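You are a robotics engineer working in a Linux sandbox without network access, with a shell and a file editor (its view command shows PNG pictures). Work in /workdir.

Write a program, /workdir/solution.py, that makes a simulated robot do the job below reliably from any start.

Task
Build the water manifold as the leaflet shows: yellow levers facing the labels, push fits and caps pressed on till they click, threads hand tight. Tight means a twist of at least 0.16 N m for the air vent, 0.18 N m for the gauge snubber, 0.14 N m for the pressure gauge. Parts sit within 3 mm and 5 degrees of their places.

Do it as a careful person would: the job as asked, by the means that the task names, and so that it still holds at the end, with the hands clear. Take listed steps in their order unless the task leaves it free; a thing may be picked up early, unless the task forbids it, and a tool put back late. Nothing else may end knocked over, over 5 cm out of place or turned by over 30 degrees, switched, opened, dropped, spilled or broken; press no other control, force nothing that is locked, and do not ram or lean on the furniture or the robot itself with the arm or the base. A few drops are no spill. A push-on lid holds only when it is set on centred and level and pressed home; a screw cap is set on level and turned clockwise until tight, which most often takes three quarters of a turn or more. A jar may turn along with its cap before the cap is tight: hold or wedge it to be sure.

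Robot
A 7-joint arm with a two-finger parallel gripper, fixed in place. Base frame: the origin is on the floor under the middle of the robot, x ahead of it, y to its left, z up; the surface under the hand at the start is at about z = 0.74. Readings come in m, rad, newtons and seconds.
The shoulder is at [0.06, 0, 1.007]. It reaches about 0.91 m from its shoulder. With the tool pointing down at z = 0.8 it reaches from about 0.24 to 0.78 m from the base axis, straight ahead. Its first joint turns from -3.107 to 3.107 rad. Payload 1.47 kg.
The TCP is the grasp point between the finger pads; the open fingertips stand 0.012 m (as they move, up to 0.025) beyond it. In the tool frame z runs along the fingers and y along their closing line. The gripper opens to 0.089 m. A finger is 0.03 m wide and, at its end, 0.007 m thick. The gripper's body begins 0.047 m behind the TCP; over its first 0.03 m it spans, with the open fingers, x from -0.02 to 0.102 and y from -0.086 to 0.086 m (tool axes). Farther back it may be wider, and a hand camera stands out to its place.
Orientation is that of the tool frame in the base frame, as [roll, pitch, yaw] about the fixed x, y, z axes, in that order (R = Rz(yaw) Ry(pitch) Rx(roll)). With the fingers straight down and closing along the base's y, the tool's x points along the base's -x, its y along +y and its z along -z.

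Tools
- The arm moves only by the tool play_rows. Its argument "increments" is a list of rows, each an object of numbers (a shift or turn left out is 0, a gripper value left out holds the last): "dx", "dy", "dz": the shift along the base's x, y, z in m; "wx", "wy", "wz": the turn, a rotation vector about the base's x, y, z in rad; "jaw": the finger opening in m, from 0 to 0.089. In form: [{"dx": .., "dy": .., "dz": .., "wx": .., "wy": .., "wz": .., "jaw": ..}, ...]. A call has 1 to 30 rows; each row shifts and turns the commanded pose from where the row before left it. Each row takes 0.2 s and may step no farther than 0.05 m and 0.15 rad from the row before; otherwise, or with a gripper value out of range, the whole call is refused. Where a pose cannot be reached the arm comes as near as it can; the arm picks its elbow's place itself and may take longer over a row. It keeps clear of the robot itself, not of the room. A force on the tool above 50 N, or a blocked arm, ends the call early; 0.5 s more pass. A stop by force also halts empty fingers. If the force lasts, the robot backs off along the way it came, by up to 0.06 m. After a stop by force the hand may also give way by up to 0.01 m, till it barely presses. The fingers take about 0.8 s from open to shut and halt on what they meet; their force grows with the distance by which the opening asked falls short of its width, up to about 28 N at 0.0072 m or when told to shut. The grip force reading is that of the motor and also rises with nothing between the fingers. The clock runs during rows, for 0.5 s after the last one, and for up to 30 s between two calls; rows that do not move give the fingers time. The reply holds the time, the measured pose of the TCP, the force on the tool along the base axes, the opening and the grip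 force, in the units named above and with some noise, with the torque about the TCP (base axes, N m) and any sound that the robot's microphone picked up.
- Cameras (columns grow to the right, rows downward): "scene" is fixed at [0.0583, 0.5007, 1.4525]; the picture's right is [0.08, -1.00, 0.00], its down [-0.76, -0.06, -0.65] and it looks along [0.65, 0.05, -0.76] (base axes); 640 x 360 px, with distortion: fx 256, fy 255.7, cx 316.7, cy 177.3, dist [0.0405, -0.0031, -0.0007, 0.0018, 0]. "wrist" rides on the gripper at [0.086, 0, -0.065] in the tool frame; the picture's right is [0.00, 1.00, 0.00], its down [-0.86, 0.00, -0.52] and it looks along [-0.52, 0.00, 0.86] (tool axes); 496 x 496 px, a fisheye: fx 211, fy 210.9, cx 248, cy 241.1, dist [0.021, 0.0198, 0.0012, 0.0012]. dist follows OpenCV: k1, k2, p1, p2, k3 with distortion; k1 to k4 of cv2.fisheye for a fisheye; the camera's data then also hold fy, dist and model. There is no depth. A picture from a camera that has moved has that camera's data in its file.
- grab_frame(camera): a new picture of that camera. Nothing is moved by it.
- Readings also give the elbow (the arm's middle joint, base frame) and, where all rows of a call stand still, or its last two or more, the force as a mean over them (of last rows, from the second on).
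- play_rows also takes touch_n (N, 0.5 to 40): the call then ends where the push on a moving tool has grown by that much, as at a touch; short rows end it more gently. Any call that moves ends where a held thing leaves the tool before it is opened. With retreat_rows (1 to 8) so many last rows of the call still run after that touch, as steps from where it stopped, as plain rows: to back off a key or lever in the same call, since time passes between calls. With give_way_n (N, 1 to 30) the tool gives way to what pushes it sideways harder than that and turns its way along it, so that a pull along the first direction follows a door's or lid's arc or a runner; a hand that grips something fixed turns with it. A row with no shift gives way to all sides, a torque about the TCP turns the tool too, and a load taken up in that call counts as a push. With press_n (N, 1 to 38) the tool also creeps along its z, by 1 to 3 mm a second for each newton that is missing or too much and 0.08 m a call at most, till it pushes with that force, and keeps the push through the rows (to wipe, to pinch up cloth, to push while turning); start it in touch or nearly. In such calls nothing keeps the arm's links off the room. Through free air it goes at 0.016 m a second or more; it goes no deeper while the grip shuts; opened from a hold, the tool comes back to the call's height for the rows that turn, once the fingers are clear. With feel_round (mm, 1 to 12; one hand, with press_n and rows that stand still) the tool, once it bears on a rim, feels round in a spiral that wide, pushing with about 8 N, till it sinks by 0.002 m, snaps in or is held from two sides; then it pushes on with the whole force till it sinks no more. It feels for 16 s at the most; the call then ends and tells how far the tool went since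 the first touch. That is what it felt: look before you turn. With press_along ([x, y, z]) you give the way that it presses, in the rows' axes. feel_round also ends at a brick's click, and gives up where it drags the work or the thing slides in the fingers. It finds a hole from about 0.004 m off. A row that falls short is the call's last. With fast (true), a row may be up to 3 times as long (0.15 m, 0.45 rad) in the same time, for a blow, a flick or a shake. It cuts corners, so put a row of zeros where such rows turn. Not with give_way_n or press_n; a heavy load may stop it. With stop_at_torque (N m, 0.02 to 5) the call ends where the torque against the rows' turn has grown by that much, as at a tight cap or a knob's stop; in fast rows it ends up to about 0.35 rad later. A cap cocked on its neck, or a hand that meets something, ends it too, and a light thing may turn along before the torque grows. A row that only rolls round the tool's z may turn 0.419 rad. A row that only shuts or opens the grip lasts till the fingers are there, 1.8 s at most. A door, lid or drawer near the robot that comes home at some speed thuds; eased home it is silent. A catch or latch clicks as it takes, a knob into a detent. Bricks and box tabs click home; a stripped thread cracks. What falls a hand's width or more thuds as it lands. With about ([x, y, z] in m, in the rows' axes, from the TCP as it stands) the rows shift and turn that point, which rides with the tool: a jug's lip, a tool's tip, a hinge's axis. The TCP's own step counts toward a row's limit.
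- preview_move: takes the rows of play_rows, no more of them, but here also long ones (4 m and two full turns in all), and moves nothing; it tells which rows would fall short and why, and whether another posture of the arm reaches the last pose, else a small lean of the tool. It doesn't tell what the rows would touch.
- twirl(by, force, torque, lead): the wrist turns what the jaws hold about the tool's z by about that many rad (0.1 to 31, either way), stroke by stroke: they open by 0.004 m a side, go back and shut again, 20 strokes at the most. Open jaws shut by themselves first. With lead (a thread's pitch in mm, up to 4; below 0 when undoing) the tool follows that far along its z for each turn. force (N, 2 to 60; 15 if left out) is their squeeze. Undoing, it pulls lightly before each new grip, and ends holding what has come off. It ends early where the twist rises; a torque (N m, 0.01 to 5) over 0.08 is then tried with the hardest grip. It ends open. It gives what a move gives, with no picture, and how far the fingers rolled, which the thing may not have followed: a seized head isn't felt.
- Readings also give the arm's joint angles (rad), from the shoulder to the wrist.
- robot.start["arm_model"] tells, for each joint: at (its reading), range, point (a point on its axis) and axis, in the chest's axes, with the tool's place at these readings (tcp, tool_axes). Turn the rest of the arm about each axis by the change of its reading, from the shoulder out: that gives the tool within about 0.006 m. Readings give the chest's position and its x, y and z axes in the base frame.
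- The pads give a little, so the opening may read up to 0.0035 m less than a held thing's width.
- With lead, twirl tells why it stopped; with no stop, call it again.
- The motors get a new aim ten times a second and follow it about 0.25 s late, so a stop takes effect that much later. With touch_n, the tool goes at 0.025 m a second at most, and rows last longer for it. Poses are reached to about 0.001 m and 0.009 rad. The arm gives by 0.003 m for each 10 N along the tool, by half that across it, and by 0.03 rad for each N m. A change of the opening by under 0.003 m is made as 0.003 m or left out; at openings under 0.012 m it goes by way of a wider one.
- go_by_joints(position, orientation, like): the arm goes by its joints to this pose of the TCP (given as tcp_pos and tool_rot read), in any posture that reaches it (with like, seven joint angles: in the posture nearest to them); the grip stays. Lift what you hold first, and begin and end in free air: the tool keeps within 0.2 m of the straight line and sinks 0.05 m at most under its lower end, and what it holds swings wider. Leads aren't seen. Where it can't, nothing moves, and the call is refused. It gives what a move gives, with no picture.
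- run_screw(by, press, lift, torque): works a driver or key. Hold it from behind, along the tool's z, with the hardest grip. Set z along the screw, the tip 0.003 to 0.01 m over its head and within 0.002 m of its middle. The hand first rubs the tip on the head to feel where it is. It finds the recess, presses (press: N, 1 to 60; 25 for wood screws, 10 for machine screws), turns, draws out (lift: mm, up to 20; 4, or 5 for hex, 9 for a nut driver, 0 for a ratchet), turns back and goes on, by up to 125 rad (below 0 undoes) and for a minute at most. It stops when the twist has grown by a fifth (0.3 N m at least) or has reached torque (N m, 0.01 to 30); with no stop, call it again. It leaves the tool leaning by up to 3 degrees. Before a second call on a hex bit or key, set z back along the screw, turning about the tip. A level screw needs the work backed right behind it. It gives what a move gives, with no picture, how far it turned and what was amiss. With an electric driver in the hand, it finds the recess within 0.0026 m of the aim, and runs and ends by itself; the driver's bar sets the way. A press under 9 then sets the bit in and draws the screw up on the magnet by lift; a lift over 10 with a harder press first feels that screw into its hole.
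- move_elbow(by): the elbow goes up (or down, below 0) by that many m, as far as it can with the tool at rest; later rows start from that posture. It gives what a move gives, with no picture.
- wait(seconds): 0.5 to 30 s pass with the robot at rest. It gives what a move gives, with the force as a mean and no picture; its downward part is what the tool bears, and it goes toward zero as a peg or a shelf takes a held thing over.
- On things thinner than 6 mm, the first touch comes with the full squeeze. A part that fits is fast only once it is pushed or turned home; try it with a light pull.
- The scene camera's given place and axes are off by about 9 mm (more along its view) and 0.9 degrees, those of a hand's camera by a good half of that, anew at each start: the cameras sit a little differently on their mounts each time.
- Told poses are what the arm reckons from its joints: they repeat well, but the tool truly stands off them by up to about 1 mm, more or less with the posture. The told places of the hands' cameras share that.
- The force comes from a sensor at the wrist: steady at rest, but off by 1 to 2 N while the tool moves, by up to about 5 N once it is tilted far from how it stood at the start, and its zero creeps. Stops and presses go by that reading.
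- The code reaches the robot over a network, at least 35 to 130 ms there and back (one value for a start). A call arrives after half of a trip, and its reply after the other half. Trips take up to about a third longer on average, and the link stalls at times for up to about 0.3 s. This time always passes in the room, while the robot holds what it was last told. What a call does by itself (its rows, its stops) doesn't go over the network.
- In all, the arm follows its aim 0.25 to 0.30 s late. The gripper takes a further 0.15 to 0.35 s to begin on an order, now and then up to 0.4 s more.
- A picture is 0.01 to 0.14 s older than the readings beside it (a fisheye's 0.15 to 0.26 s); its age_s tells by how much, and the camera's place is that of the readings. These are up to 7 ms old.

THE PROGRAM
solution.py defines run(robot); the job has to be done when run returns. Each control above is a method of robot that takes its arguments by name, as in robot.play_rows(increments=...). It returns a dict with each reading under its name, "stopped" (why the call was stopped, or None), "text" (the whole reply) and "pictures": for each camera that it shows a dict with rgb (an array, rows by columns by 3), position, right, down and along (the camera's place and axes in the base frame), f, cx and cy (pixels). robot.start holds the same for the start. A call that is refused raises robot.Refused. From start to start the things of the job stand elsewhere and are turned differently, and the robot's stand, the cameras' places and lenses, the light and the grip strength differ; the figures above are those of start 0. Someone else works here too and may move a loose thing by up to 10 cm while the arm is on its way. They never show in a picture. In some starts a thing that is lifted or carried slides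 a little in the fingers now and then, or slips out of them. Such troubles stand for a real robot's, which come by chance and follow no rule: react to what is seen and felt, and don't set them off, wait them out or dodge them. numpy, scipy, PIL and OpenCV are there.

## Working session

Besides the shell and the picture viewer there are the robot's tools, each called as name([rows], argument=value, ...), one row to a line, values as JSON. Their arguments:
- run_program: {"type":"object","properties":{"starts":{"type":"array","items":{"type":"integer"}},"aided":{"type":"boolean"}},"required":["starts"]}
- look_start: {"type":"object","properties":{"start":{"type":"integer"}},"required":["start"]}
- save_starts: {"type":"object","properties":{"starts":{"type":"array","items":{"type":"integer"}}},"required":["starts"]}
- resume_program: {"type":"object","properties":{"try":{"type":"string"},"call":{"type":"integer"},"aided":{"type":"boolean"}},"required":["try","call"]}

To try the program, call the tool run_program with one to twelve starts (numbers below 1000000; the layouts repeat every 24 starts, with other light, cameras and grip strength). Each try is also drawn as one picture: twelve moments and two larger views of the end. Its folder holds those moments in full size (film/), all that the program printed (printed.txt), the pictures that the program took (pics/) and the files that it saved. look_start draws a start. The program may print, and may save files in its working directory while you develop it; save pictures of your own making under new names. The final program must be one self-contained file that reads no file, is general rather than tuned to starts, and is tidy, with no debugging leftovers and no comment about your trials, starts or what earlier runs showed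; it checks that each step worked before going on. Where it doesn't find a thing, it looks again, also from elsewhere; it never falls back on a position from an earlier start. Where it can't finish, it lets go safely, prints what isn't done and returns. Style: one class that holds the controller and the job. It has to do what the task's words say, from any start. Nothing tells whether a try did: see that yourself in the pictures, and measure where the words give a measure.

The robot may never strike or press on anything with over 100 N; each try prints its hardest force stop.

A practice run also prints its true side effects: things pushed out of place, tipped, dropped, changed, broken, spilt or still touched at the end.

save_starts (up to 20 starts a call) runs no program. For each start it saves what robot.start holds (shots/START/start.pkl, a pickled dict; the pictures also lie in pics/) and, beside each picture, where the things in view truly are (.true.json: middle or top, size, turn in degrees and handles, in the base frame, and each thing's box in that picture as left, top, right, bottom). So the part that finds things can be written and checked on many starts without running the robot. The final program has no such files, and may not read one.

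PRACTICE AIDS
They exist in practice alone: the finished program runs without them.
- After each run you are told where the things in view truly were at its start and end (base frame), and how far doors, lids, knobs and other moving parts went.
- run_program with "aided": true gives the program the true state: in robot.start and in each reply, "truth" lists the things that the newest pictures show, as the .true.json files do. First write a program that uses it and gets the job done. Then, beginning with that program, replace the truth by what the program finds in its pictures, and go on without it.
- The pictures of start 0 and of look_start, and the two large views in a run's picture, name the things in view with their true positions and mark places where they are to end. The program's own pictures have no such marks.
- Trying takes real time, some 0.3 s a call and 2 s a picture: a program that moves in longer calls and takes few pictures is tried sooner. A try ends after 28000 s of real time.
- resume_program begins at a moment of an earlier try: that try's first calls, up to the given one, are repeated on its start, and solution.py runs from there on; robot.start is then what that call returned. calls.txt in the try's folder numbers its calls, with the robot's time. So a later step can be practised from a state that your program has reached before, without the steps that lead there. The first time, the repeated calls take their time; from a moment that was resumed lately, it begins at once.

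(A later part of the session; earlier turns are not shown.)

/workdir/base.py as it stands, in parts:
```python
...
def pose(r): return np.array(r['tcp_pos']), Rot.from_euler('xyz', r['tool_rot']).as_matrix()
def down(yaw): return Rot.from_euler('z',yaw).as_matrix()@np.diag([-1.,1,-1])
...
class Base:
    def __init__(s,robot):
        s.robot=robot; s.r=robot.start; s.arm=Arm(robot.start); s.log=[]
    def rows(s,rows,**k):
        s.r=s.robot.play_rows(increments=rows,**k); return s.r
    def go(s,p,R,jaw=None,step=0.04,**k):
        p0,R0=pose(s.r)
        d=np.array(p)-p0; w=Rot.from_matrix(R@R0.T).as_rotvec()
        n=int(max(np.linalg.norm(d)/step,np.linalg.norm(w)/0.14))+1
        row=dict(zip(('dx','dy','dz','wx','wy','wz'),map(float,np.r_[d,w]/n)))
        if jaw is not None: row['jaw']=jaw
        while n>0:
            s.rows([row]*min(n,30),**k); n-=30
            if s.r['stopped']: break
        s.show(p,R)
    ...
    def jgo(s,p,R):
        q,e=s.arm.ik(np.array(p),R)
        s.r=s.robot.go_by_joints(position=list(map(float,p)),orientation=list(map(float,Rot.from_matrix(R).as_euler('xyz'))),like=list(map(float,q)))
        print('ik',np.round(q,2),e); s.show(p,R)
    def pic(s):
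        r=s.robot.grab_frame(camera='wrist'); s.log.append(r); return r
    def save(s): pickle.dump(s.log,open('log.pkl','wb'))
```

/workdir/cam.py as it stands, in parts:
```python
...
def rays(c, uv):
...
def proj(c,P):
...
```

View /workdir/v/a.png

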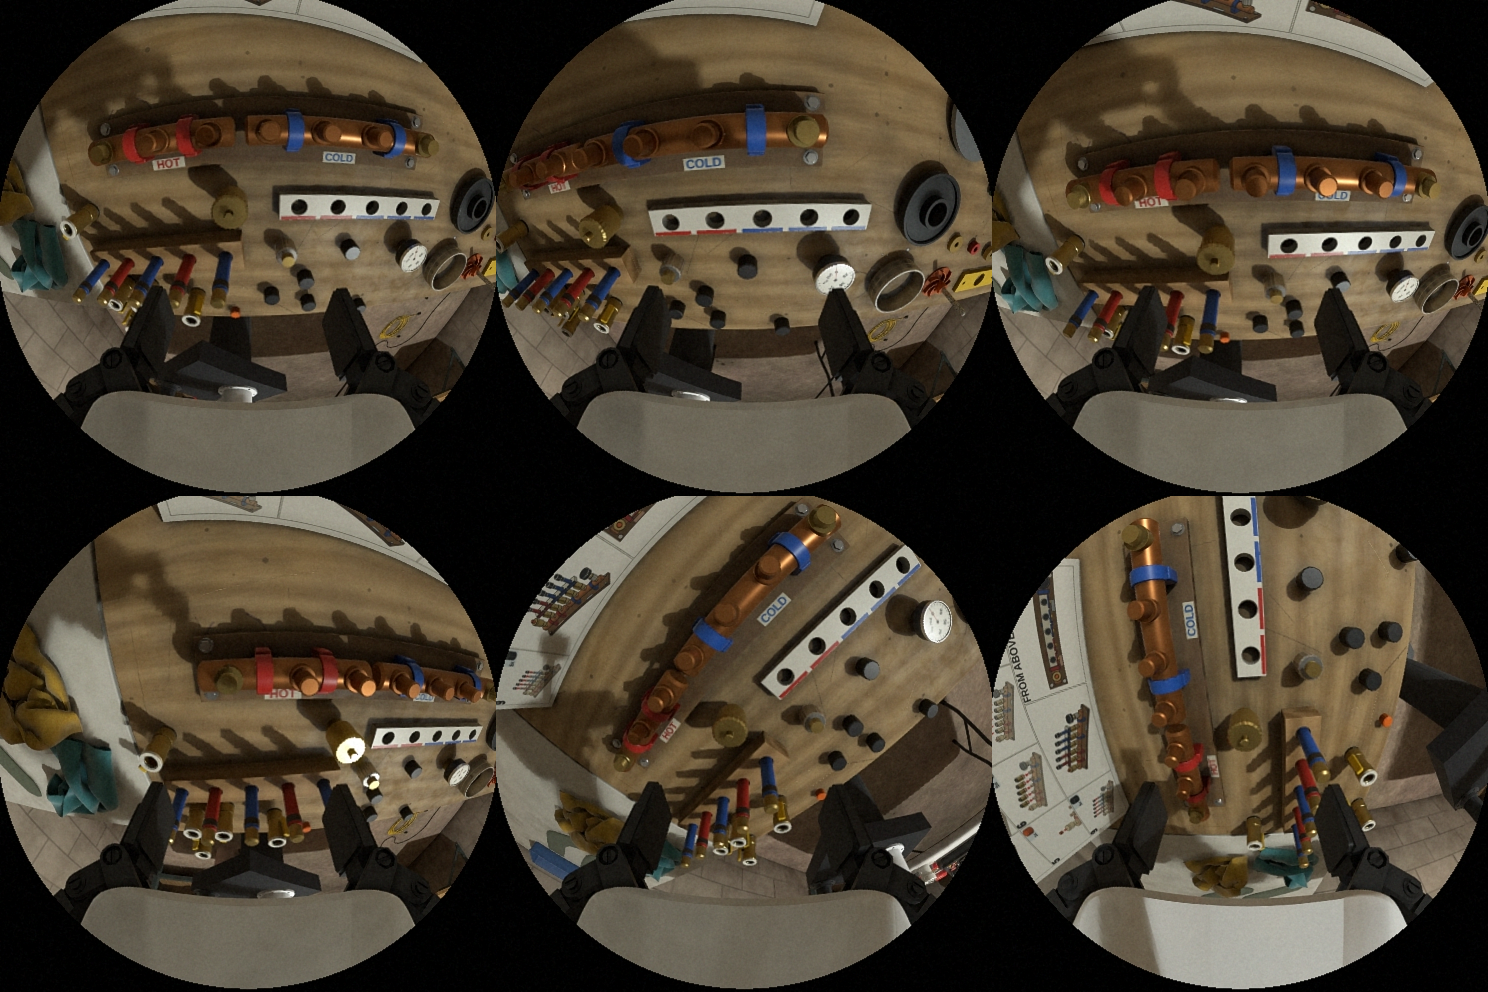

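```bash
cd /workdir; cat > ba.py <<'E'
import pickle,sys,time
from cam import *
from scipy.spatial.transform import Rotation as Rot
from scipy.optimize import least_squares
def axes(c): return np.array([c['right'],c['down'],c['along']])
def fix(c,x):
    A=axes(c); d=dict(c)
    d['position']=np.array(c['position'])+x[:3]@A
    B=Rot.from_rotvec(x[3:6]).as_matrix()@A
    d['right'],d['down'],d['along']=B
    return d
def hand_mask(c,uv):
    return (uv[...,1]<380)&~((uv[...,1]>270)&(abs(uv[...,0]-c['cx'])>55))&(np.hypot(uv[...,0]-c['cx'],uv[...,1]-c['cy'])<238)&(uv[...,1]>2)&(uv[...,0]>2)&(uv[...,0]<493)
def ortho(c,ctr,half,res,z):
    g=np.arange(-half,half,res); X,Y=np.meshgrid(ctr[0]+g,ctr[1]-g)
    P=np.dstack([X,Y,np.full_like(X,z)]); m=proj(c,P).astype(np.float32)
    return cv2.remap(c['rgb'],m[...,0],m[...,1],cv2.INTER_CUBIC),m,hand_mask(c,m)
def matches(C,ctr,x):
    O=[]
    for c in C:
        im,m,ok=ortho(fix(c,x),ctr,0.28,0.0009,0.745)
        g=np.log(cv2.cvtColor(im,cv2.COLOR_RGB2GRAY).astype(np.float32)+12)
        g=cv2.GaussianBlur(g,(0,0),0.8)-cv2.GaussianBlur(g,(0,0),6)
        O.append((g,m,cv2.erode(ok.astype(np.uint8),np.ones((25,25)))))
    M=[]
    for i in range(len(C)):
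        for j in range(i+1,len(C)):
            a,ma,oa=O[i];b,mb,ob=O[j]
            pts=cv2.goodFeaturesToTrack(a,250,0.002,10,mask=oa&ob,blockSize=7)
            if pts is None: continue
            for u,v in pts[:,0].astype(int):
                h,s=9,16
                if min(u,v)<h+s or max(u,v)>=len(a)-h-s: continue
                r=cv2.matchTemplate(b[v-h-s:v+h+s+1,u-h-s:u+h+s+1],a[v-h:v+h+1,u-h:u+h+1],cv2.TM_CCOEFF_NORMED)
                _,mx,_,(p,q)=cv2.minMaxLoc(r)
                if mx<0.8 or not(0<p<2*s and 0<q<2*s): continue
                w=r[q-1:q+2,p-1:p+2]
                gx,gy=(w[1,2]-w[1,0])/2,(w[2,1]-w[0,1])/2
                H=np.array([[w[1,2]+w[1,0]-2*w[1,1],(w[2,2]+w[0,0]-w[0,2]-w[2,0])/4],[0,w[2,1]+w[0,1]-2*w[1,1]]]);H[1,0]=H[0,1]
                if np.linalg.eigvalsh(-H)[0]<0.02: continue
                d=-np.linalg.solve(H,[gx,gy])
                uv=cv2.getRectSubPix(mb[...,0].copy(),(1,1),(float(u+p-s+d[0]),float(v+q-s+d[1])))[0,0],cv2.getRectSubPix(mb[...,1].copy(),(1,1),(float(u+p-s+d[0]),float(v+q-s+d[1])))[0,0]
                M.append((i,j,*ma[v,u],*uv))
    return np.array(M)
def solve(C,M,x0):
    I,J=M[:,0].astype(int),M[:,1].astype(int)
    c0=dict(C[0]);c0['right'],c0['down'],c0['along']=np.eye(3)
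    da,db=rays(c0,M[:,2:4]),rays(c0,M[:,4:6])
    def res(x,full=False):
        F=[fix(c,x) for c in C]; P=np.array([f['position'] for f in F]);A=np.array([axes(f) for f in F])
        a=np.einsum('ni,nij->nj',da,A[I]);b=np.einsum('ni,nij->nj',db,A[J])
        n=np.cross(a,b); nn=np.linalg.norm(n,axis=1); t=P[J]-P[I]
        s=np.einsum('ni,ni->n',np.cross(t,b),n)/nn**2
        e=np.einsum('ni,ni->n',t,n)/nn
        if full: return e,P[I]+a*s[:,None]
        return np.r_[e*1e3,x[:3]/0.005*0.3,x[3:]/0.01*0.3]
    x=x0
    for fs in (2,0.7,0.3):
        r=least_squares(res,x,loss='cauchy',f_scale=fs,x_scale=1e-3); x=r.x
    return x,res(x,True)
if __name__=='__main__':
    L=pickle.load(open(sys.argv[1],'rb')); CC=[r['pictures']['wrist'] for r in L]
    for sel in (range(14),[0,2,4,5,6,7,8,9],[0,5,6,8,9],[1,3,10,11,12,13]):
        C=[CC[i] for i in sel]; x=np.zeros(6)
        for it in range(2):
            t=time.time();M=matches(C,(0.56,0.40),x)
            x,(e,P)=solve(C,M,x); ok=abs(e)<5e-4
            h,b=np.histogram(P[ok,2],np.arange(0.73,0.77,0.001))
            print(len(M),ok.sum(),np.round(x*1e3,2),np.median(abs(e))*1e3,time.time()-t)
        print(h)
        if len(C)==14: np.save('x0.npy',x)
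E
python3 ba.py runs/005_start0/log.pkl
```

```text
6288 2641 [-1.00e-02 -1.74e+00 -4.10e-01  3.32e+00  4.73e+00  1.35e+01] 0.6100576197557032 5.049140453338623
6606 2804 [-0.04 -1.8  -0.49  3.55  4.53 13.96] 0.6070417923139575 5.711253881454468
[  2   6   7  13   9  20  22  22  28  67  85 135 102  73  61  36  60  42
  44  47  70 101 141 203 253 174 103  71  69  91  69  30  22  10   7   8
  20  15  14  14]
1872 891 [   1.3    58.98 -106.23    4.17   12.51    2.55] 0.5362445860169776 1.8709018230438232
93 49 [ 3.6000e-01  1.5000e-01  1.6561e+02 -1.3485e+02  7.3000e-01 -1.3560e+01] 0.24212704276908759 1.4905681610107422
[0 0 0 0 0 0 0 0 0 0 0 0 0 0 0 0 0 0 0 0 0 0 0 0 0 0 0 0 0 0 0 0 0 0 0 0 0
 0 0 0]
662 421 [  -4.05   89.15 -159.21    6.6   -17.06   48.79] 0.3512273090114689 0.8532345294952393
36 21 [ 1.580e+00  9.569e+01 -2.000e-02 -5.280e+00  6.903e+01  2.000e-02] 0.19119716686356444 0.45841073989868164
[0 0 0 0 0 0 0 0 0 0 0 0 0 0 0 0 0 0 0 0 0 0 0 0 0 0 0 0 0 0 0 0 0 0 0 0 0
 0 0 0]
1060 439 [-0.88 -4.88 -3.94  1.05  1.99 13.73] 0.6151135741097846 1.056638479232788
1110 477 [-1.4  -4.77 -3.7   1.34  0.57 14.03] 0.5980497777637285 1.1611676216125488
[ 2  6  2  7  8 10 10  6 10  5 12 18 12  6  6 12  8  8 14  4  6 11 14 28
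 27 35 42 22 18 13  2  1  1  2  1  5 10 10  3  2]
```

```bash
cd /workdir; python3 - <<'E'
s=open('base.py').read()
s=s.replace("s.robot=robot; s.r=robot.start;","s.robot=robot; s.r=robot.start; s.p,s.R=pose(s.r);")
s=s.replace("""        s.r=s.robot.play_rows(increments=rows,**k); return s.r""","""        s.r=s.robot.play_rows(increments=rows,**k)
        for w in rows:
            s.p=s.p+[w.get(a,0) for a in ('dx','dy','dz')]; s.R=Rot.from_rotvec([w.get(a,0) for a in ('wx','wy','wz')]).as_matrix()@s.R
        if s.r['stopped'] or k or np.linalg.norm(s.p-s.r['tcp_pos'])>0.006: s.p,s.R=pose(s.r)
        return s.r""")
s=s.replace("p0,R0=pose(s.r)","p0,R0=s.p,s.R")
s=s.replace("        print('ik'","        s.p,s.R=np.array(p,float),R\n        print('ik'")
s=s.replace("r=s.robot.grab_frame(camera='wrist')","s.r=s.robot.wait(seconds=0.5); r=s.robot.grab_frame(camera='wrist')")
open('base.py','w').write(s)
E
cat base.py > solution.py; cat >> solution.py <<'E'
def run(robot):
    b=Base(robot)
    a=np.radians(42)
    R=down(a+np.pi)
    b.jgo([0.5,0.35,1.0],R)
    for p in [(0.55,0.40,0.92),(0.65,0.30,0.89),(0.58,0.42,0.89),(0.49,0.52,0.90)]:
        b.go(p,R); b.pic()
    for da in (-0.8,-1.6,-2.4):
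        R=down(a+np.pi+da)
        b.go((0.56,0.40,0.92),R); b.pic()
    b.go((0.56,0.40,0.92),down(a+np.pi))
    for da in (0.8,1.6,2.4):
        R=down(a+np.pi+da)
        b.go((0.56,0.40,0.92),R); b.pic()
    b.go((0.56,0.40,0.92),down(a+np.pi))
    t=np.array([-np.sin(a),np.cos(a),0]);n=np.array([np.cos(a),np.sin(a),0])
    for w in (t*0.2,-t*0.5,n*0.5,-n*0.5):
        b.go((0.55,0.38,0.93),Rot.from_rotvec(w).as_matrix()@down(a+np.pi)); b.pic()
    # low side views
    for da,p in ((1.9,(0.64,0.36,0.85)),(1.57,(0.68,0.29,0.85)),(-1.57,(0.5,0.55,0.88)),(0,(0.52,0.40,0.87)),(0,(0.47,0.26,0.83)),(0,(0.59,0.13,0.83)),(0,(0.59,0.25,0.83))):
        b.go([*b.p[:2],0.93],down(a+np.pi))
        b.go([*p[:2],0.93],down(a+np.pi+da))
        b.go(p,down(a+np.pi+da)); b.pic()
    b.save()
E
```

```text
(no output)
```

run_program(starts=[0], aided=true)

```text
start 0: the program ran to its end; ended at 101 s after 80 calls; force stops 0; side effects: none; picture: runs/006_start0/film.png
truly, at the start (base frame, m): label bar middle [0.657, 0.283, 0.747], turned -45.0 degrees; push-fit valve middle [0.297, 0.456, 0.77], turned -46.0 degrees; red riser middle [0.374, 0.474, 0.799], turned -42.0 degrees; test cap middle [0.459, 0.269, 0.75], turned 43.0 degrees; push-fit valve middle [0.327, 0.422, 0.77], turned -53.0 degrees; red riser middle [0.445, 0.41, 0.799], turned -42.0 degrees; test cap middle [0.488, 0.21, 0.75], turned 125.0 degrees; push-fit valve middle [0.377, 0.354, 0.77], turned 97.0 degrees; blue riser middle [0.338, 0.507, 0.799], turned -42.0 degrees; test cap middle [0.545, 0.122, 0.75], turned -48.0 degrees; push-fit valve middle [0.254, 0.413, 0.77], turned 166.0 degrees; blue riser middle [0.48, 0.378, 0.799], turned -42.0 degrees; test cap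 middle [0.518, 0.256, 0.75], turned 143.0 degrees; push-fit valve middle [0.379, 0.569, 0.77], turned -97.0 degrees; blue riser middle [0.409, 0.442, 0.799], turned -42.0 degrees; test cap middle [0.598, 0.249, 0.75], turned -119.0 degrees
truly, at the end (base frame, m): label bar middle [0.657, 0.283, 0.747], turned -45.0 degrees; push-fit valve middle [0.297, 0.456, 0.77], turned -46.0 degrees; red riser middle [0.374, 0.474, 0.799], turned -42.0 degrees; test cap middle [0.459, 0.269, 0.75], turned 43.0 degrees; push-fit valve middle [0.327, 0.422, 0.77], turned -53.0 degrees; red riser middle [0.445, 0.41, 0.799], turned -42.0 degrees; test cap middle [0.488, 0.21, 0.75], turned 125.0 degrees; push-fit valve middle [0.377, 0.354, 0.77], turned 97.0 degrees; blue riser middle [0.338, 0.507, 0.799], turned -42.0 degrees; test cap middle [0.545, 0.122, 0.75], turned -48.0 degrees; push-fit valve middle [0.254, 0.413, 0.77], turned 166.0 degrees; blue riser middle [0.48, 0.378, 0.799], turned -42.0 degrees; test cap middle [0.518, 0.256, 0.75], turned 143.0 degrees; push-fit valve middle [0.379, 0.569, 0.77], turned -97.0 degrees; blue riser middle [0.409, 0.442, 0.799], turned -42.0 degrees; test cap middle [0.598, 0.249, 0.75], turned -119.0 degrees
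12, -0.466, 1.236, 0.258]
[0.55 0.38 0.93] err mm [ 0.5 -0.1 -0.4] mrad [-3. -2.  2.] None [0.628, 0.548, 0.044, 1.398, -0.028, 1.196, -0.059]
[0.64 0.36 0.93] err mm [-0.7  0.8 -0.6] mrad [-0.  3.  4.] None [0.398, 0.885, 0.339, 0.873, -0.262, 1.421, -1.977]
[0.64 0.36 0.85] err mm [ 0.2 -0.4 -1.2] mrad [-3.  2.  1.] None [0.372, 0.915, 0.332, 1.056, -0.279, 1.215, -1.953]
[0.64 0.36 0.93] err mm [-0.4  0.5 -0.7] mrad [ 4. -2.  2.] None [0.539, 0.853, 0.031, 0.897, -0.021, 1.389, -0.169]
[0.68 0.29 0.93] err mm [-0.2  1.5 -0.3] mrad [-3. -0.  3.] None [0.314, 0.89, 0.274, 0.852, -0.216, 1.424, -1.782]
[0.68 0.29 0.85] err mm [-0.6  0.8 -0.6] mrad [-4.  1. -1.] None [0.318, 0.908, 0.222, 1.044, -0.19, 1.21, -1.778]
[0.68 0.29 0.93] err mm [ 0.1  0.7 -0.7] mrad [ 2. -1. -4.] None [0.449, 0.869, -0.024, 0.869, 0.019, 1.403, -0.3]
[0.5  0.55 0.93] err mm [-1.2  0.  -1.3] mrad [ 2. -5.  3.] None [0.967, 1.143, -0.349, 0.394, 0.312, 1.62, 1.67]
[0.5  0.55 0.88] err mm [-0.6  0.7 -0.4] mrad [-2. -1.  1.] None [0.997, 1.038, -0.255, 0.728, 0.22, 1.395, 1.66]
[0.5  0.55 0.93] err mm [-1.5 -0.1 -2.9] mrad [  1.   1. -65.] None [0.904, 1.131, -0.038, 0.403, 0.037, 1.606, 0.222]
[0.52 0.4  0.93] err mm [-2.   0.3 -2.5] mrad [  1.   1. -65.] None [0.728, 0.503, -0.014, 1.475, 0.01, 1.162, 0.044]
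[0.52 0.4  0.87] err mm [-1.6 -0.6 -2.4] mrad [  3.  -1. -65.] None [0.723, 0.557, -0.009, 1.567, 0.009, 1.018, 0.044]
[0.52 0.4  0.93] err mm [-1.6 -0.6 -2.8] mrad [  3.  -1. -65.] None [0.719, 0.501, -0.003, 1.478, 0.005, 1.161, 0.045]
[0.47 0.26 0.93] err mm [-1.9 -0.2 -2.5] mrad [  4.   1. -65.] None [0.607, 0.086, -0.044, 2.058, 0.009, 0.997, -0.108]
[0.47 0.26 0.83] err mm [-1.3 -0.2 -2.4] mrad [  1.   4. -65.] None [0.597, 0.248, -0.031, 2.166, 0.016, 0.731, -0.113]
[0.47 0.26 0.93] err mm [-1.4 -0.5 -2.3] mrad [  3.  -1. -65.] None [0.59, 0.086, -0.024, 2.056, 0.005, 0.997, -0.106]
[0.59 0.13 0.93] err mm [-1.4 -0.9 -1.9] mrad [  6.   2. -64.] None [0.429, 0.286, -0.215, 1.799, 0.073, 1.066, -0.48]
[0.59 0.13 0.83] err mm [-1.9 -0.6 -2.1] mrad [  3.   2. -64.] None [0.41, 0.421, -0.187, 1.913, 0.108, 0.817, -0.503]
[0.59 0.13 0.93] err mm [-2.1 -0.3 -2.9] mrad [  1.   1. -64.] None [0.412, 0.284, -0.192, 1.803, 0.065, 1.059, -0.471]
[0.59 0.25 0.93] err mm [-1.5 -0.3 -2. ] mrad [  0.   0. -67.] None [0.534, 0.417, -0.113, 1.606, 0.052, 1.122, -0.258]
[0.59 0.25 0.83] err mm [-1.7  0.  -1.3] mrad [  3.   2. -64.] None [0.555, 0.539, -0.134, 1.723, 0.093, 0.887, -0.286]
```

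```bash
cd /workdir; cat > ba2.py <<'E'
from ba import *
def solve2(C,M,x0,free=False,intr=False):
    I,J=M[:,0].astype(int),M[:,1].astype(int)
    c0=dict(C[0]);c0['right'],c0['down'],c0['along']=np.eye(3)
    N=len(C)
    def res(x,full=False):
        c1=dict(c0)
        if intr:
            c1['f']+=x[-4]*200;c1['fy']+=x[-4]*200;c1['cx']+=x[-3]*200;c1['cy']+=x[-2]*200;c1['dist']=c0['dist']+[x[-1],0,0,0]
        da,db=rays(c1,M[:,2:4]),rays(c1,M[:,4:6])
        F=[fix(c,x[:6]+(x[6+6*k:12+6*k] if free else 0)) for k,c in enumerate(C)]; P=np.array([f['position'] for f in F]);A=np.array([axes(f) for f in F])
        a=np.einsum('ni,nij->nj',da,A[I]);b=np.einsum('ni,nij->nj',db,A[J])
        n=np.cross(a,b); nn=np.linalg.norm(n,axis=1); t=P[J]-P[I]
        s=np.einsum('ni,ni->n',np.cross(t,b),n)/nn**2
        u=np.einsum('ni,ni->n',np.cross(t,a),n)/nn**2
        e=np.einsum('ni,ni->n',t,n)/nn/np.hypot(s,u)*211
        if full: return e,P[I]+a*s[:,None]
        pr=np.r_[x[:3]/0.005,x[3:6]/0.01]
        if free: pr=np.r_[pr,(x[6:6+6*N].reshape(-1,6)/[.0005,.0005,.0005,.002,.002,.002]).ravel()]
        return np.r_[np.sign(e)*np.sqrt(np.log1p((e/fs)**2)),pr]
    x=np.r_[x0[:6],np.zeros(6*N*free+4*intr)]
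    for fs in (1.5,0.5):
        r=least_squares(res,x,x_scale=1e-3,max_nfev=12); x=r.x
    return x,res(x,True)
if __name__=='__main__':
    np.set_printoptions(suppress=True,linewidth=200)
    L=pickle.load(open(sys.argv[1],'rb')); CC=[r['pictures']['wrist'] for r in L]
    C=CC[:14];M=matches(C,(0.56,0.40),np.zeros(6))
    for free,intr in((0,0),(0,1),(1,0)):
        x,(e,P)=solve2(C,M,np.zeros(6),free,intr); ok=abs(e)<.5
        print(len(M),ok.sum(),np.round(x[:6]*1e3,2),np.median(abs(e)),x[-4:]*[200,200,200,1] if intr else '')
        print(np.histogram(P[ok,2],np.arange(0.73,0.77,0.001))[0])
        if free: print(np.round(x[6:].reshape(-1,6)*1e3,1))
        if not free and not intr: np.save('x0.npy',x)
E
time python3 ba2.py runs/006_start0/log.pkl
```

```text
6527 5654 [ 0.03 -2.39 -1.76  4.51  4.79 12.47] 0.15352845396352915 
[  3   5   3   6  10  17  27  75 144 365 521 294 125  74  36  24  23  26  23  43  93 437 694 977 469 116  60  42  52  33  11   9  17  17  11  11  21  18  25  64]
6527 5668 [ 0.06 -2.39 -2.98  6.02  3.89 12.41] 0.1517350580406412 [ 1.06358866  0.20418293  0.33528391 -0.00120847]
[  4   1   7   7   9  21  37  85 159 401 505 264 117  56  38  25  22  28  28  57 103 525 738 990 346  96  49  51  48  12  11  13  17  14  10  17  16  21  27  69]
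6527 5744 [ 0.05 -1.99 -1.96  3.66  4.96 12.9 ] 0.13368665469175886 
[   4    5    2    6   10    9   15   48  107  243  530  457  173   88   53   27   27   31   22   36   67  221  759 1079  581  119   44   58   45   34   16   10    8   11   12   20   10   19   23
   52]
[[-0.   0.4  0.3 -1.3  0.2  0. ]
 [ 0.1 -0.  -0.3 -0.2  1.   0. ]
 [-0.1  0.1  0.2 -0.2  0.3  0.3]
 [ 0.1 -0.1  0.  -0.2  0.7 -0.6]
 [ 0.2 -0.1 -0.2  0.8  0.   0.5]
 [-0.   0.4 -0.1 -0.6  0.8  0.1]
 [-0.  -0.1 -0.1  0.4 -0.9 -0.1]
 [ 0.  -0.1  0.1  0.2 -0.   0.5]
 [ 0.2 -0.1  0.1  0.3 -0.   0.3]
 [-0.1  0.   0.1 -0.7 -1.1  1.3]
 [ 0.2  0.1  0.1  0.2  0.4  0.2]
 [ 0.   0.  -0.3 -0.2  0.4 -1.2]
 [-0.2 -0.1  0.   0.6 -0.2  0.5]
 [-0.3 -0.2 -0.1  1.1 -1.4 -1.4]]
real	0m16.476s
user	0m21.392s
sys	0m0.452s
```

```bash
cd /workdir; cat > meas.py <<'E'
from ba import *
L=pickle.load(open('runs/006_start0/log.pkl','rb')); x0=np.load('x0.npy')
C=[fix(r['pictures']['wrist'],x0) for r in L]
L4=pickle.load(open('runs/004_start0/log.pkl','rb'))
C4=[fix(r['pictures']['wrist'],x0) for r in L4]
def plane(c,o,ex,ey,ur,vr,res,grid=0.01,gain=1.3):
    u,v=np.meshgrid(np.arange(*ur,res),np.arange(vr[1],vr[0],-res))
    P=np.array(o)+u[...,None]*np.array(ex)+v[...,None]*np.array(ey)
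    m=proj(c,P).astype(np.float32)
    im=cv2.remap(c['rgb'][...,::-1],m[...,0],m[...,1],cv2.INTER_CUBIC)
    im=np.clip(255*(im/255*gain)**0.8,0,255).astype(np.uint8).copy()
    if grid:
        for g in np.arange(np.ceil(ur[0]/grid),ur[1]/grid):
            for h in np.arange(np.ceil(vr[0]/grid),vr[1]/grid):
                X,Y=int(round((g*grid-ur[0])/res)),int(round((vr[1]-h*grid)/res))
                cv2.circle(im,(X,Y),1,(0,255,0) if g and h else (255,255,255),-1)
    return im
E
python3 - <<'E'
from meas import *
# sweep for photo-consistent stub tops
a=np.radians(-46); ex=np.array([np.cos(a),np.sin(a),0]); ey=np.array([-np.sin(a),np.cos(a),0])
rows=[]
for z in (0.79,0.80,0.81):
    ims=[plane(C[i],[0.61,0.44,z],ex,ey,(-0.22,0.22),(-0.05,0.05),0.00025,0).astype(float) for i in (0,2,4,5,7,8,10,12,13)]
    rows.append(np.mean(ims,0).astype(np.uint8))
cv2.imwrite('v/a.png',np.vstack(rows))
E
```

```text
(no output)
```

View /workdir/v/a.png

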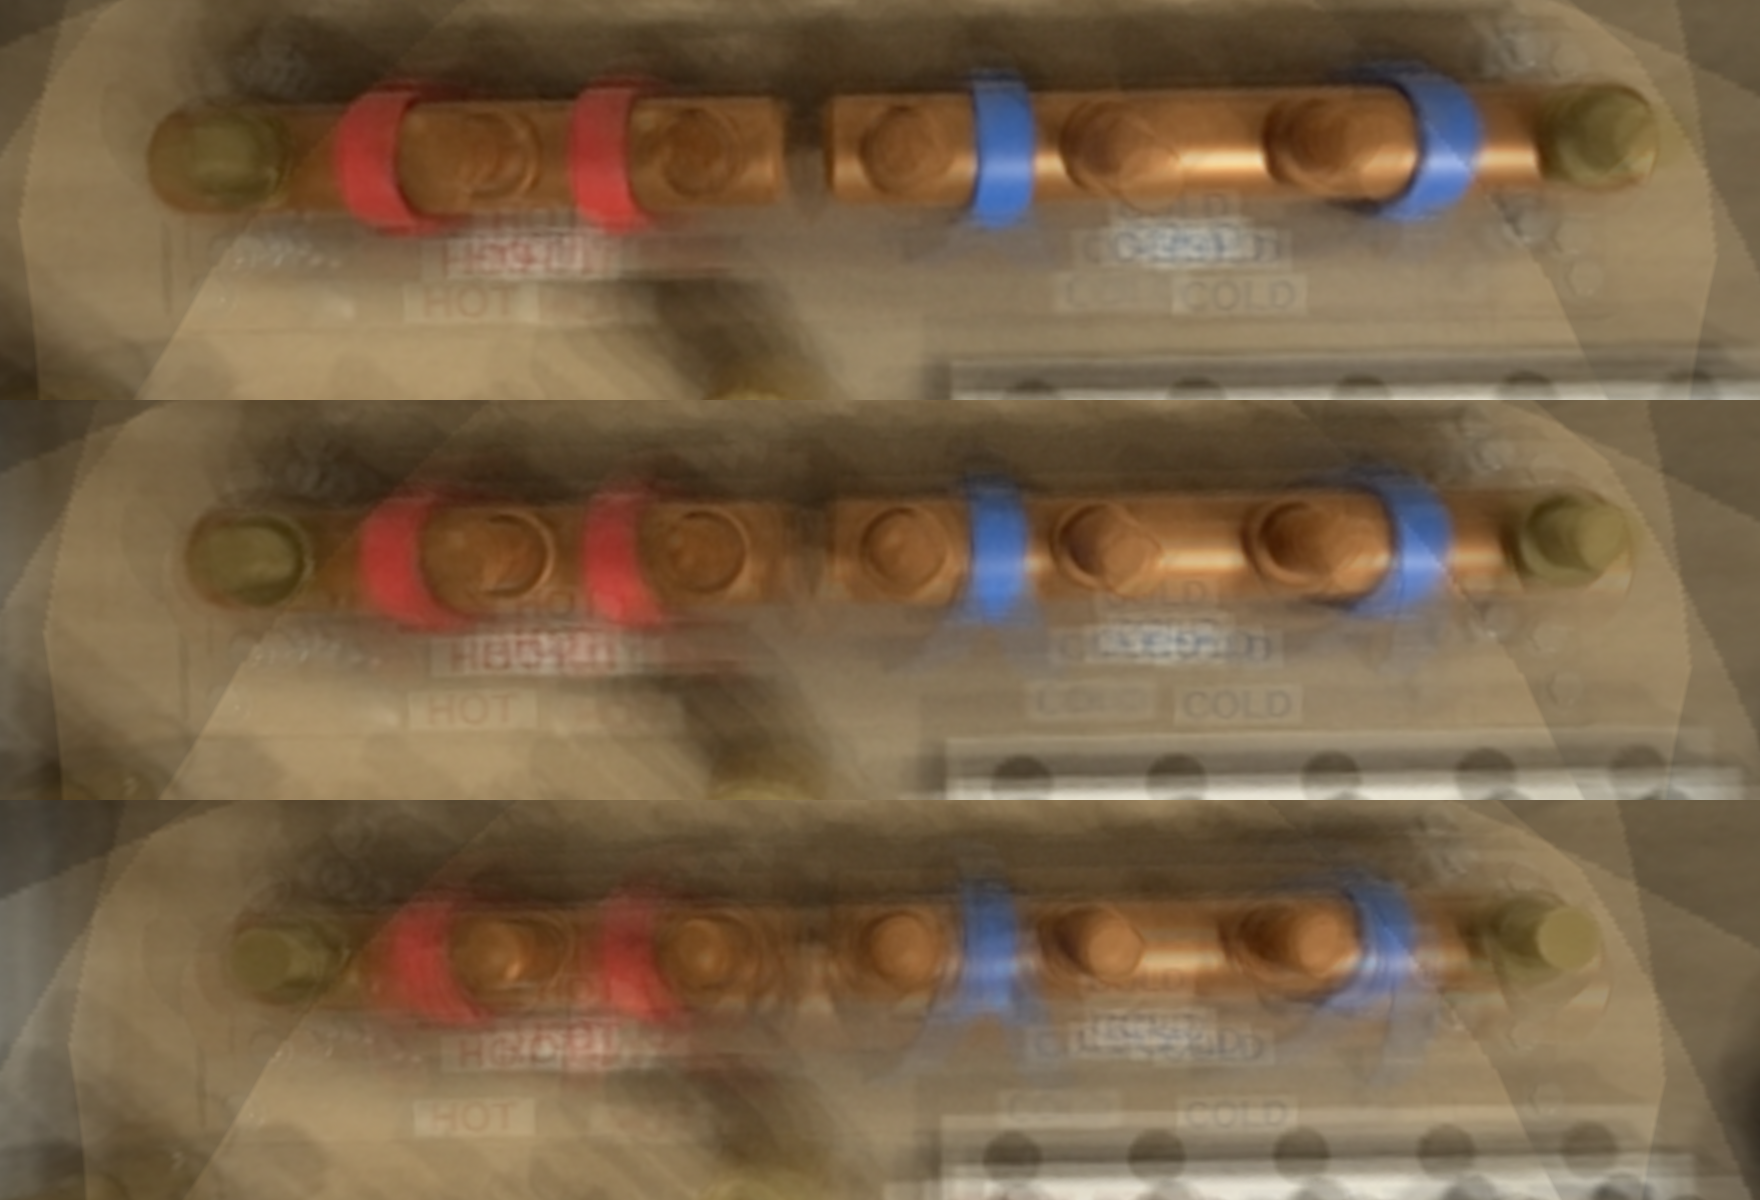

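```bash
cd /workdir; python3 - <<'E'
from meas import *
a=np.radians(-45.1); ex=np.array([np.cos(a),np.sin(a),0]); ey=np.array([-np.sin(a),np.cos(a),0]);ez=np.array([0,0,1.])
a0=np.radians(-46)
o=np.array([0.61,0.44,0])+0.00625*np.array([np.cos(a0),np.sin(a0),0])+0.013*np.array([-np.sin(a0),np.cos(a0),0]); print(o)
rows=[]
for c in (C4[5],C4[6],C4[11]):
    rows.append(plane(c,o+[0,0,.74],ex,ez,(-0.19,0.19),(-0.03,0.1),0.0002))
cv2.imwrite('v/a.png',np.vstack(rows))
E
```

```text
[0.62369303 0.44453469 0.        ]
```

View /workdir/v/a.png

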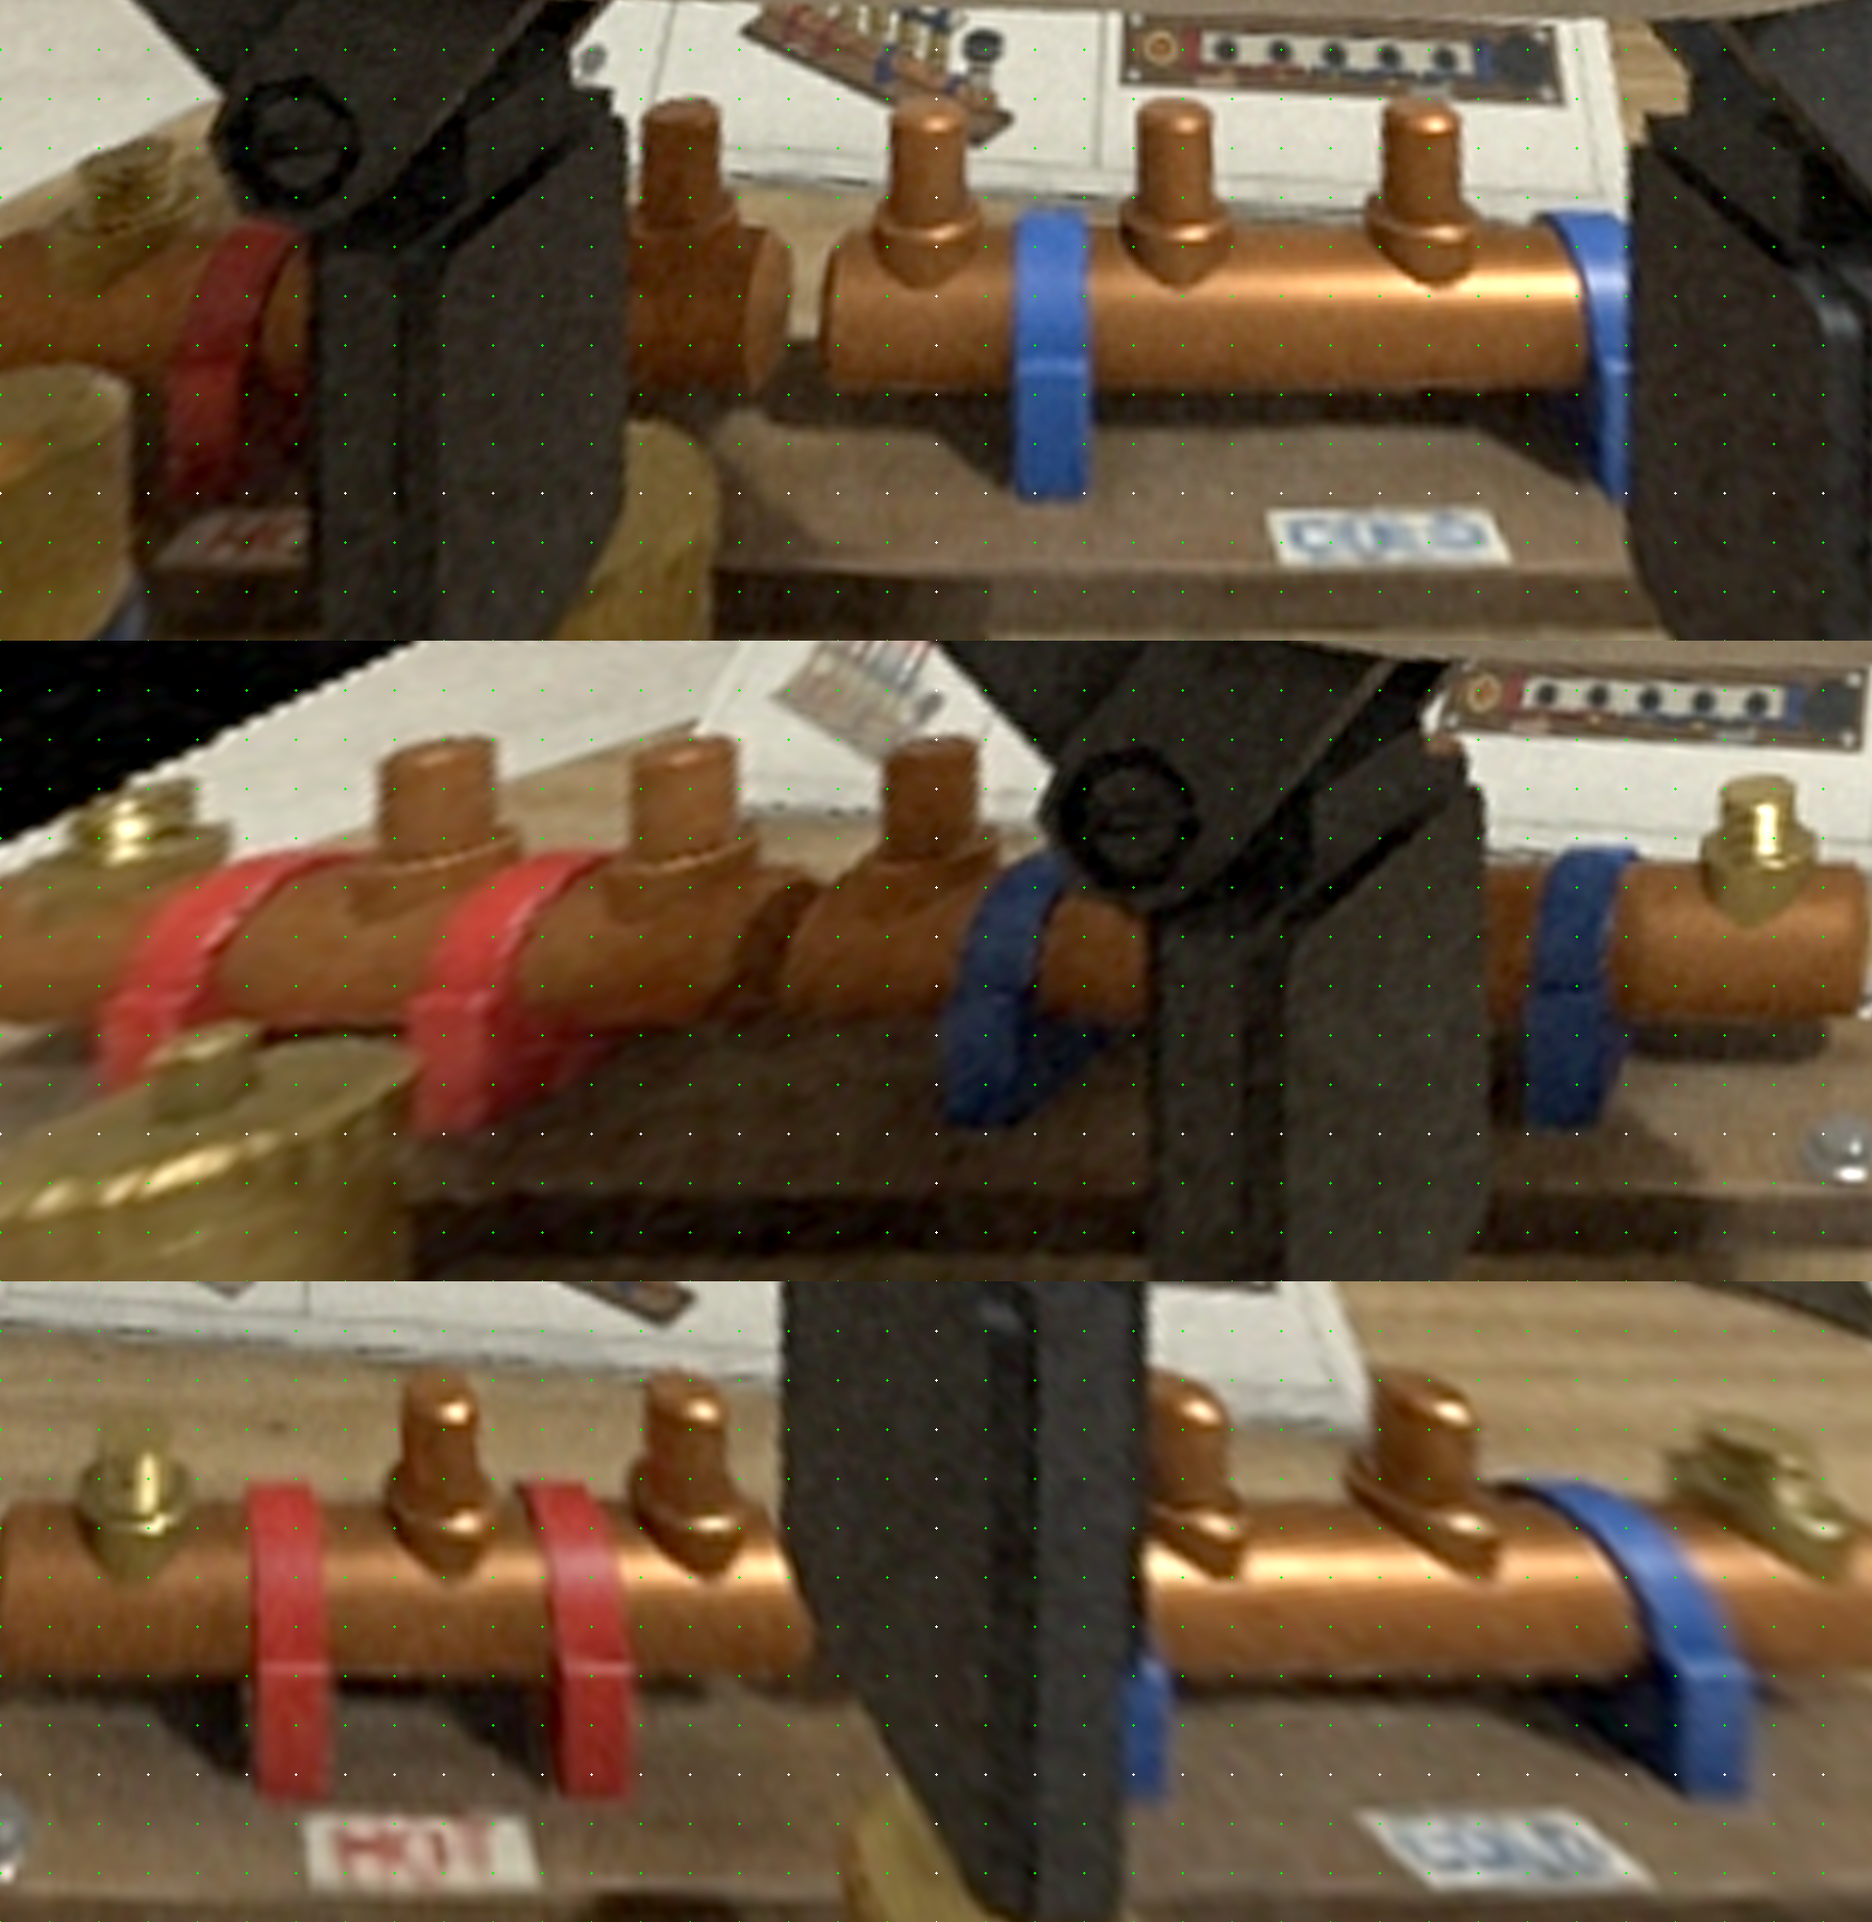

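```bash
cd /workdir; python3 - <<'E'
from meas import *
ez=np.array([0,0,1.])
def side(c,p,h=0.075,w=0.03):
    d=np.array([*p,0])-c['position']; el=np.degrees(np.arctan2(-(0.77-c['position'][2]),np.hypot(*d[:2])));d[2]=0; d/=np.linalg.norm(d)
    im=plane(c,[*p,0.74],np.cross(d,ez),ez,(-w,w),(-0.015,h),0.00016,gain=1.6)
    cv2.putText(im,f'{90-abs(el):.0f}',(5,20),0,.6,(255,255,255),1)
    return im
A=[side(C4[8],(0.539,0.418)),side(C4[8],(0.537,0.3165)),side(C4[8],(0.668,0.176)),side(C4[9],(0.327,0.422)),side(C4[8],(0.377,0.354))]
B=[side(C[18],(0.459,0.269)),side(C4[8],(0.518,0.256)),side(C[20],(0.385,0.282)),side(C4[9],(0.668,0.176)),side(C[19],(0.539,0.418))]
cv2.imwrite('v/a.png',np.vstack([np.hstack(A),np.hstack(B)]))
cv2.imwrite('v/b.png',np.hstack([side(C4[9],(0.48,0.378),0.125),side(C4[10],(0.445,0.41),0.125),side(C4[5],(0.48,0.378),0.125),side(C4[9],(0.254,0.413),0.125),side(C[18],(0.377,0.354),0.125)]))
E
```

```text
(no output)
```

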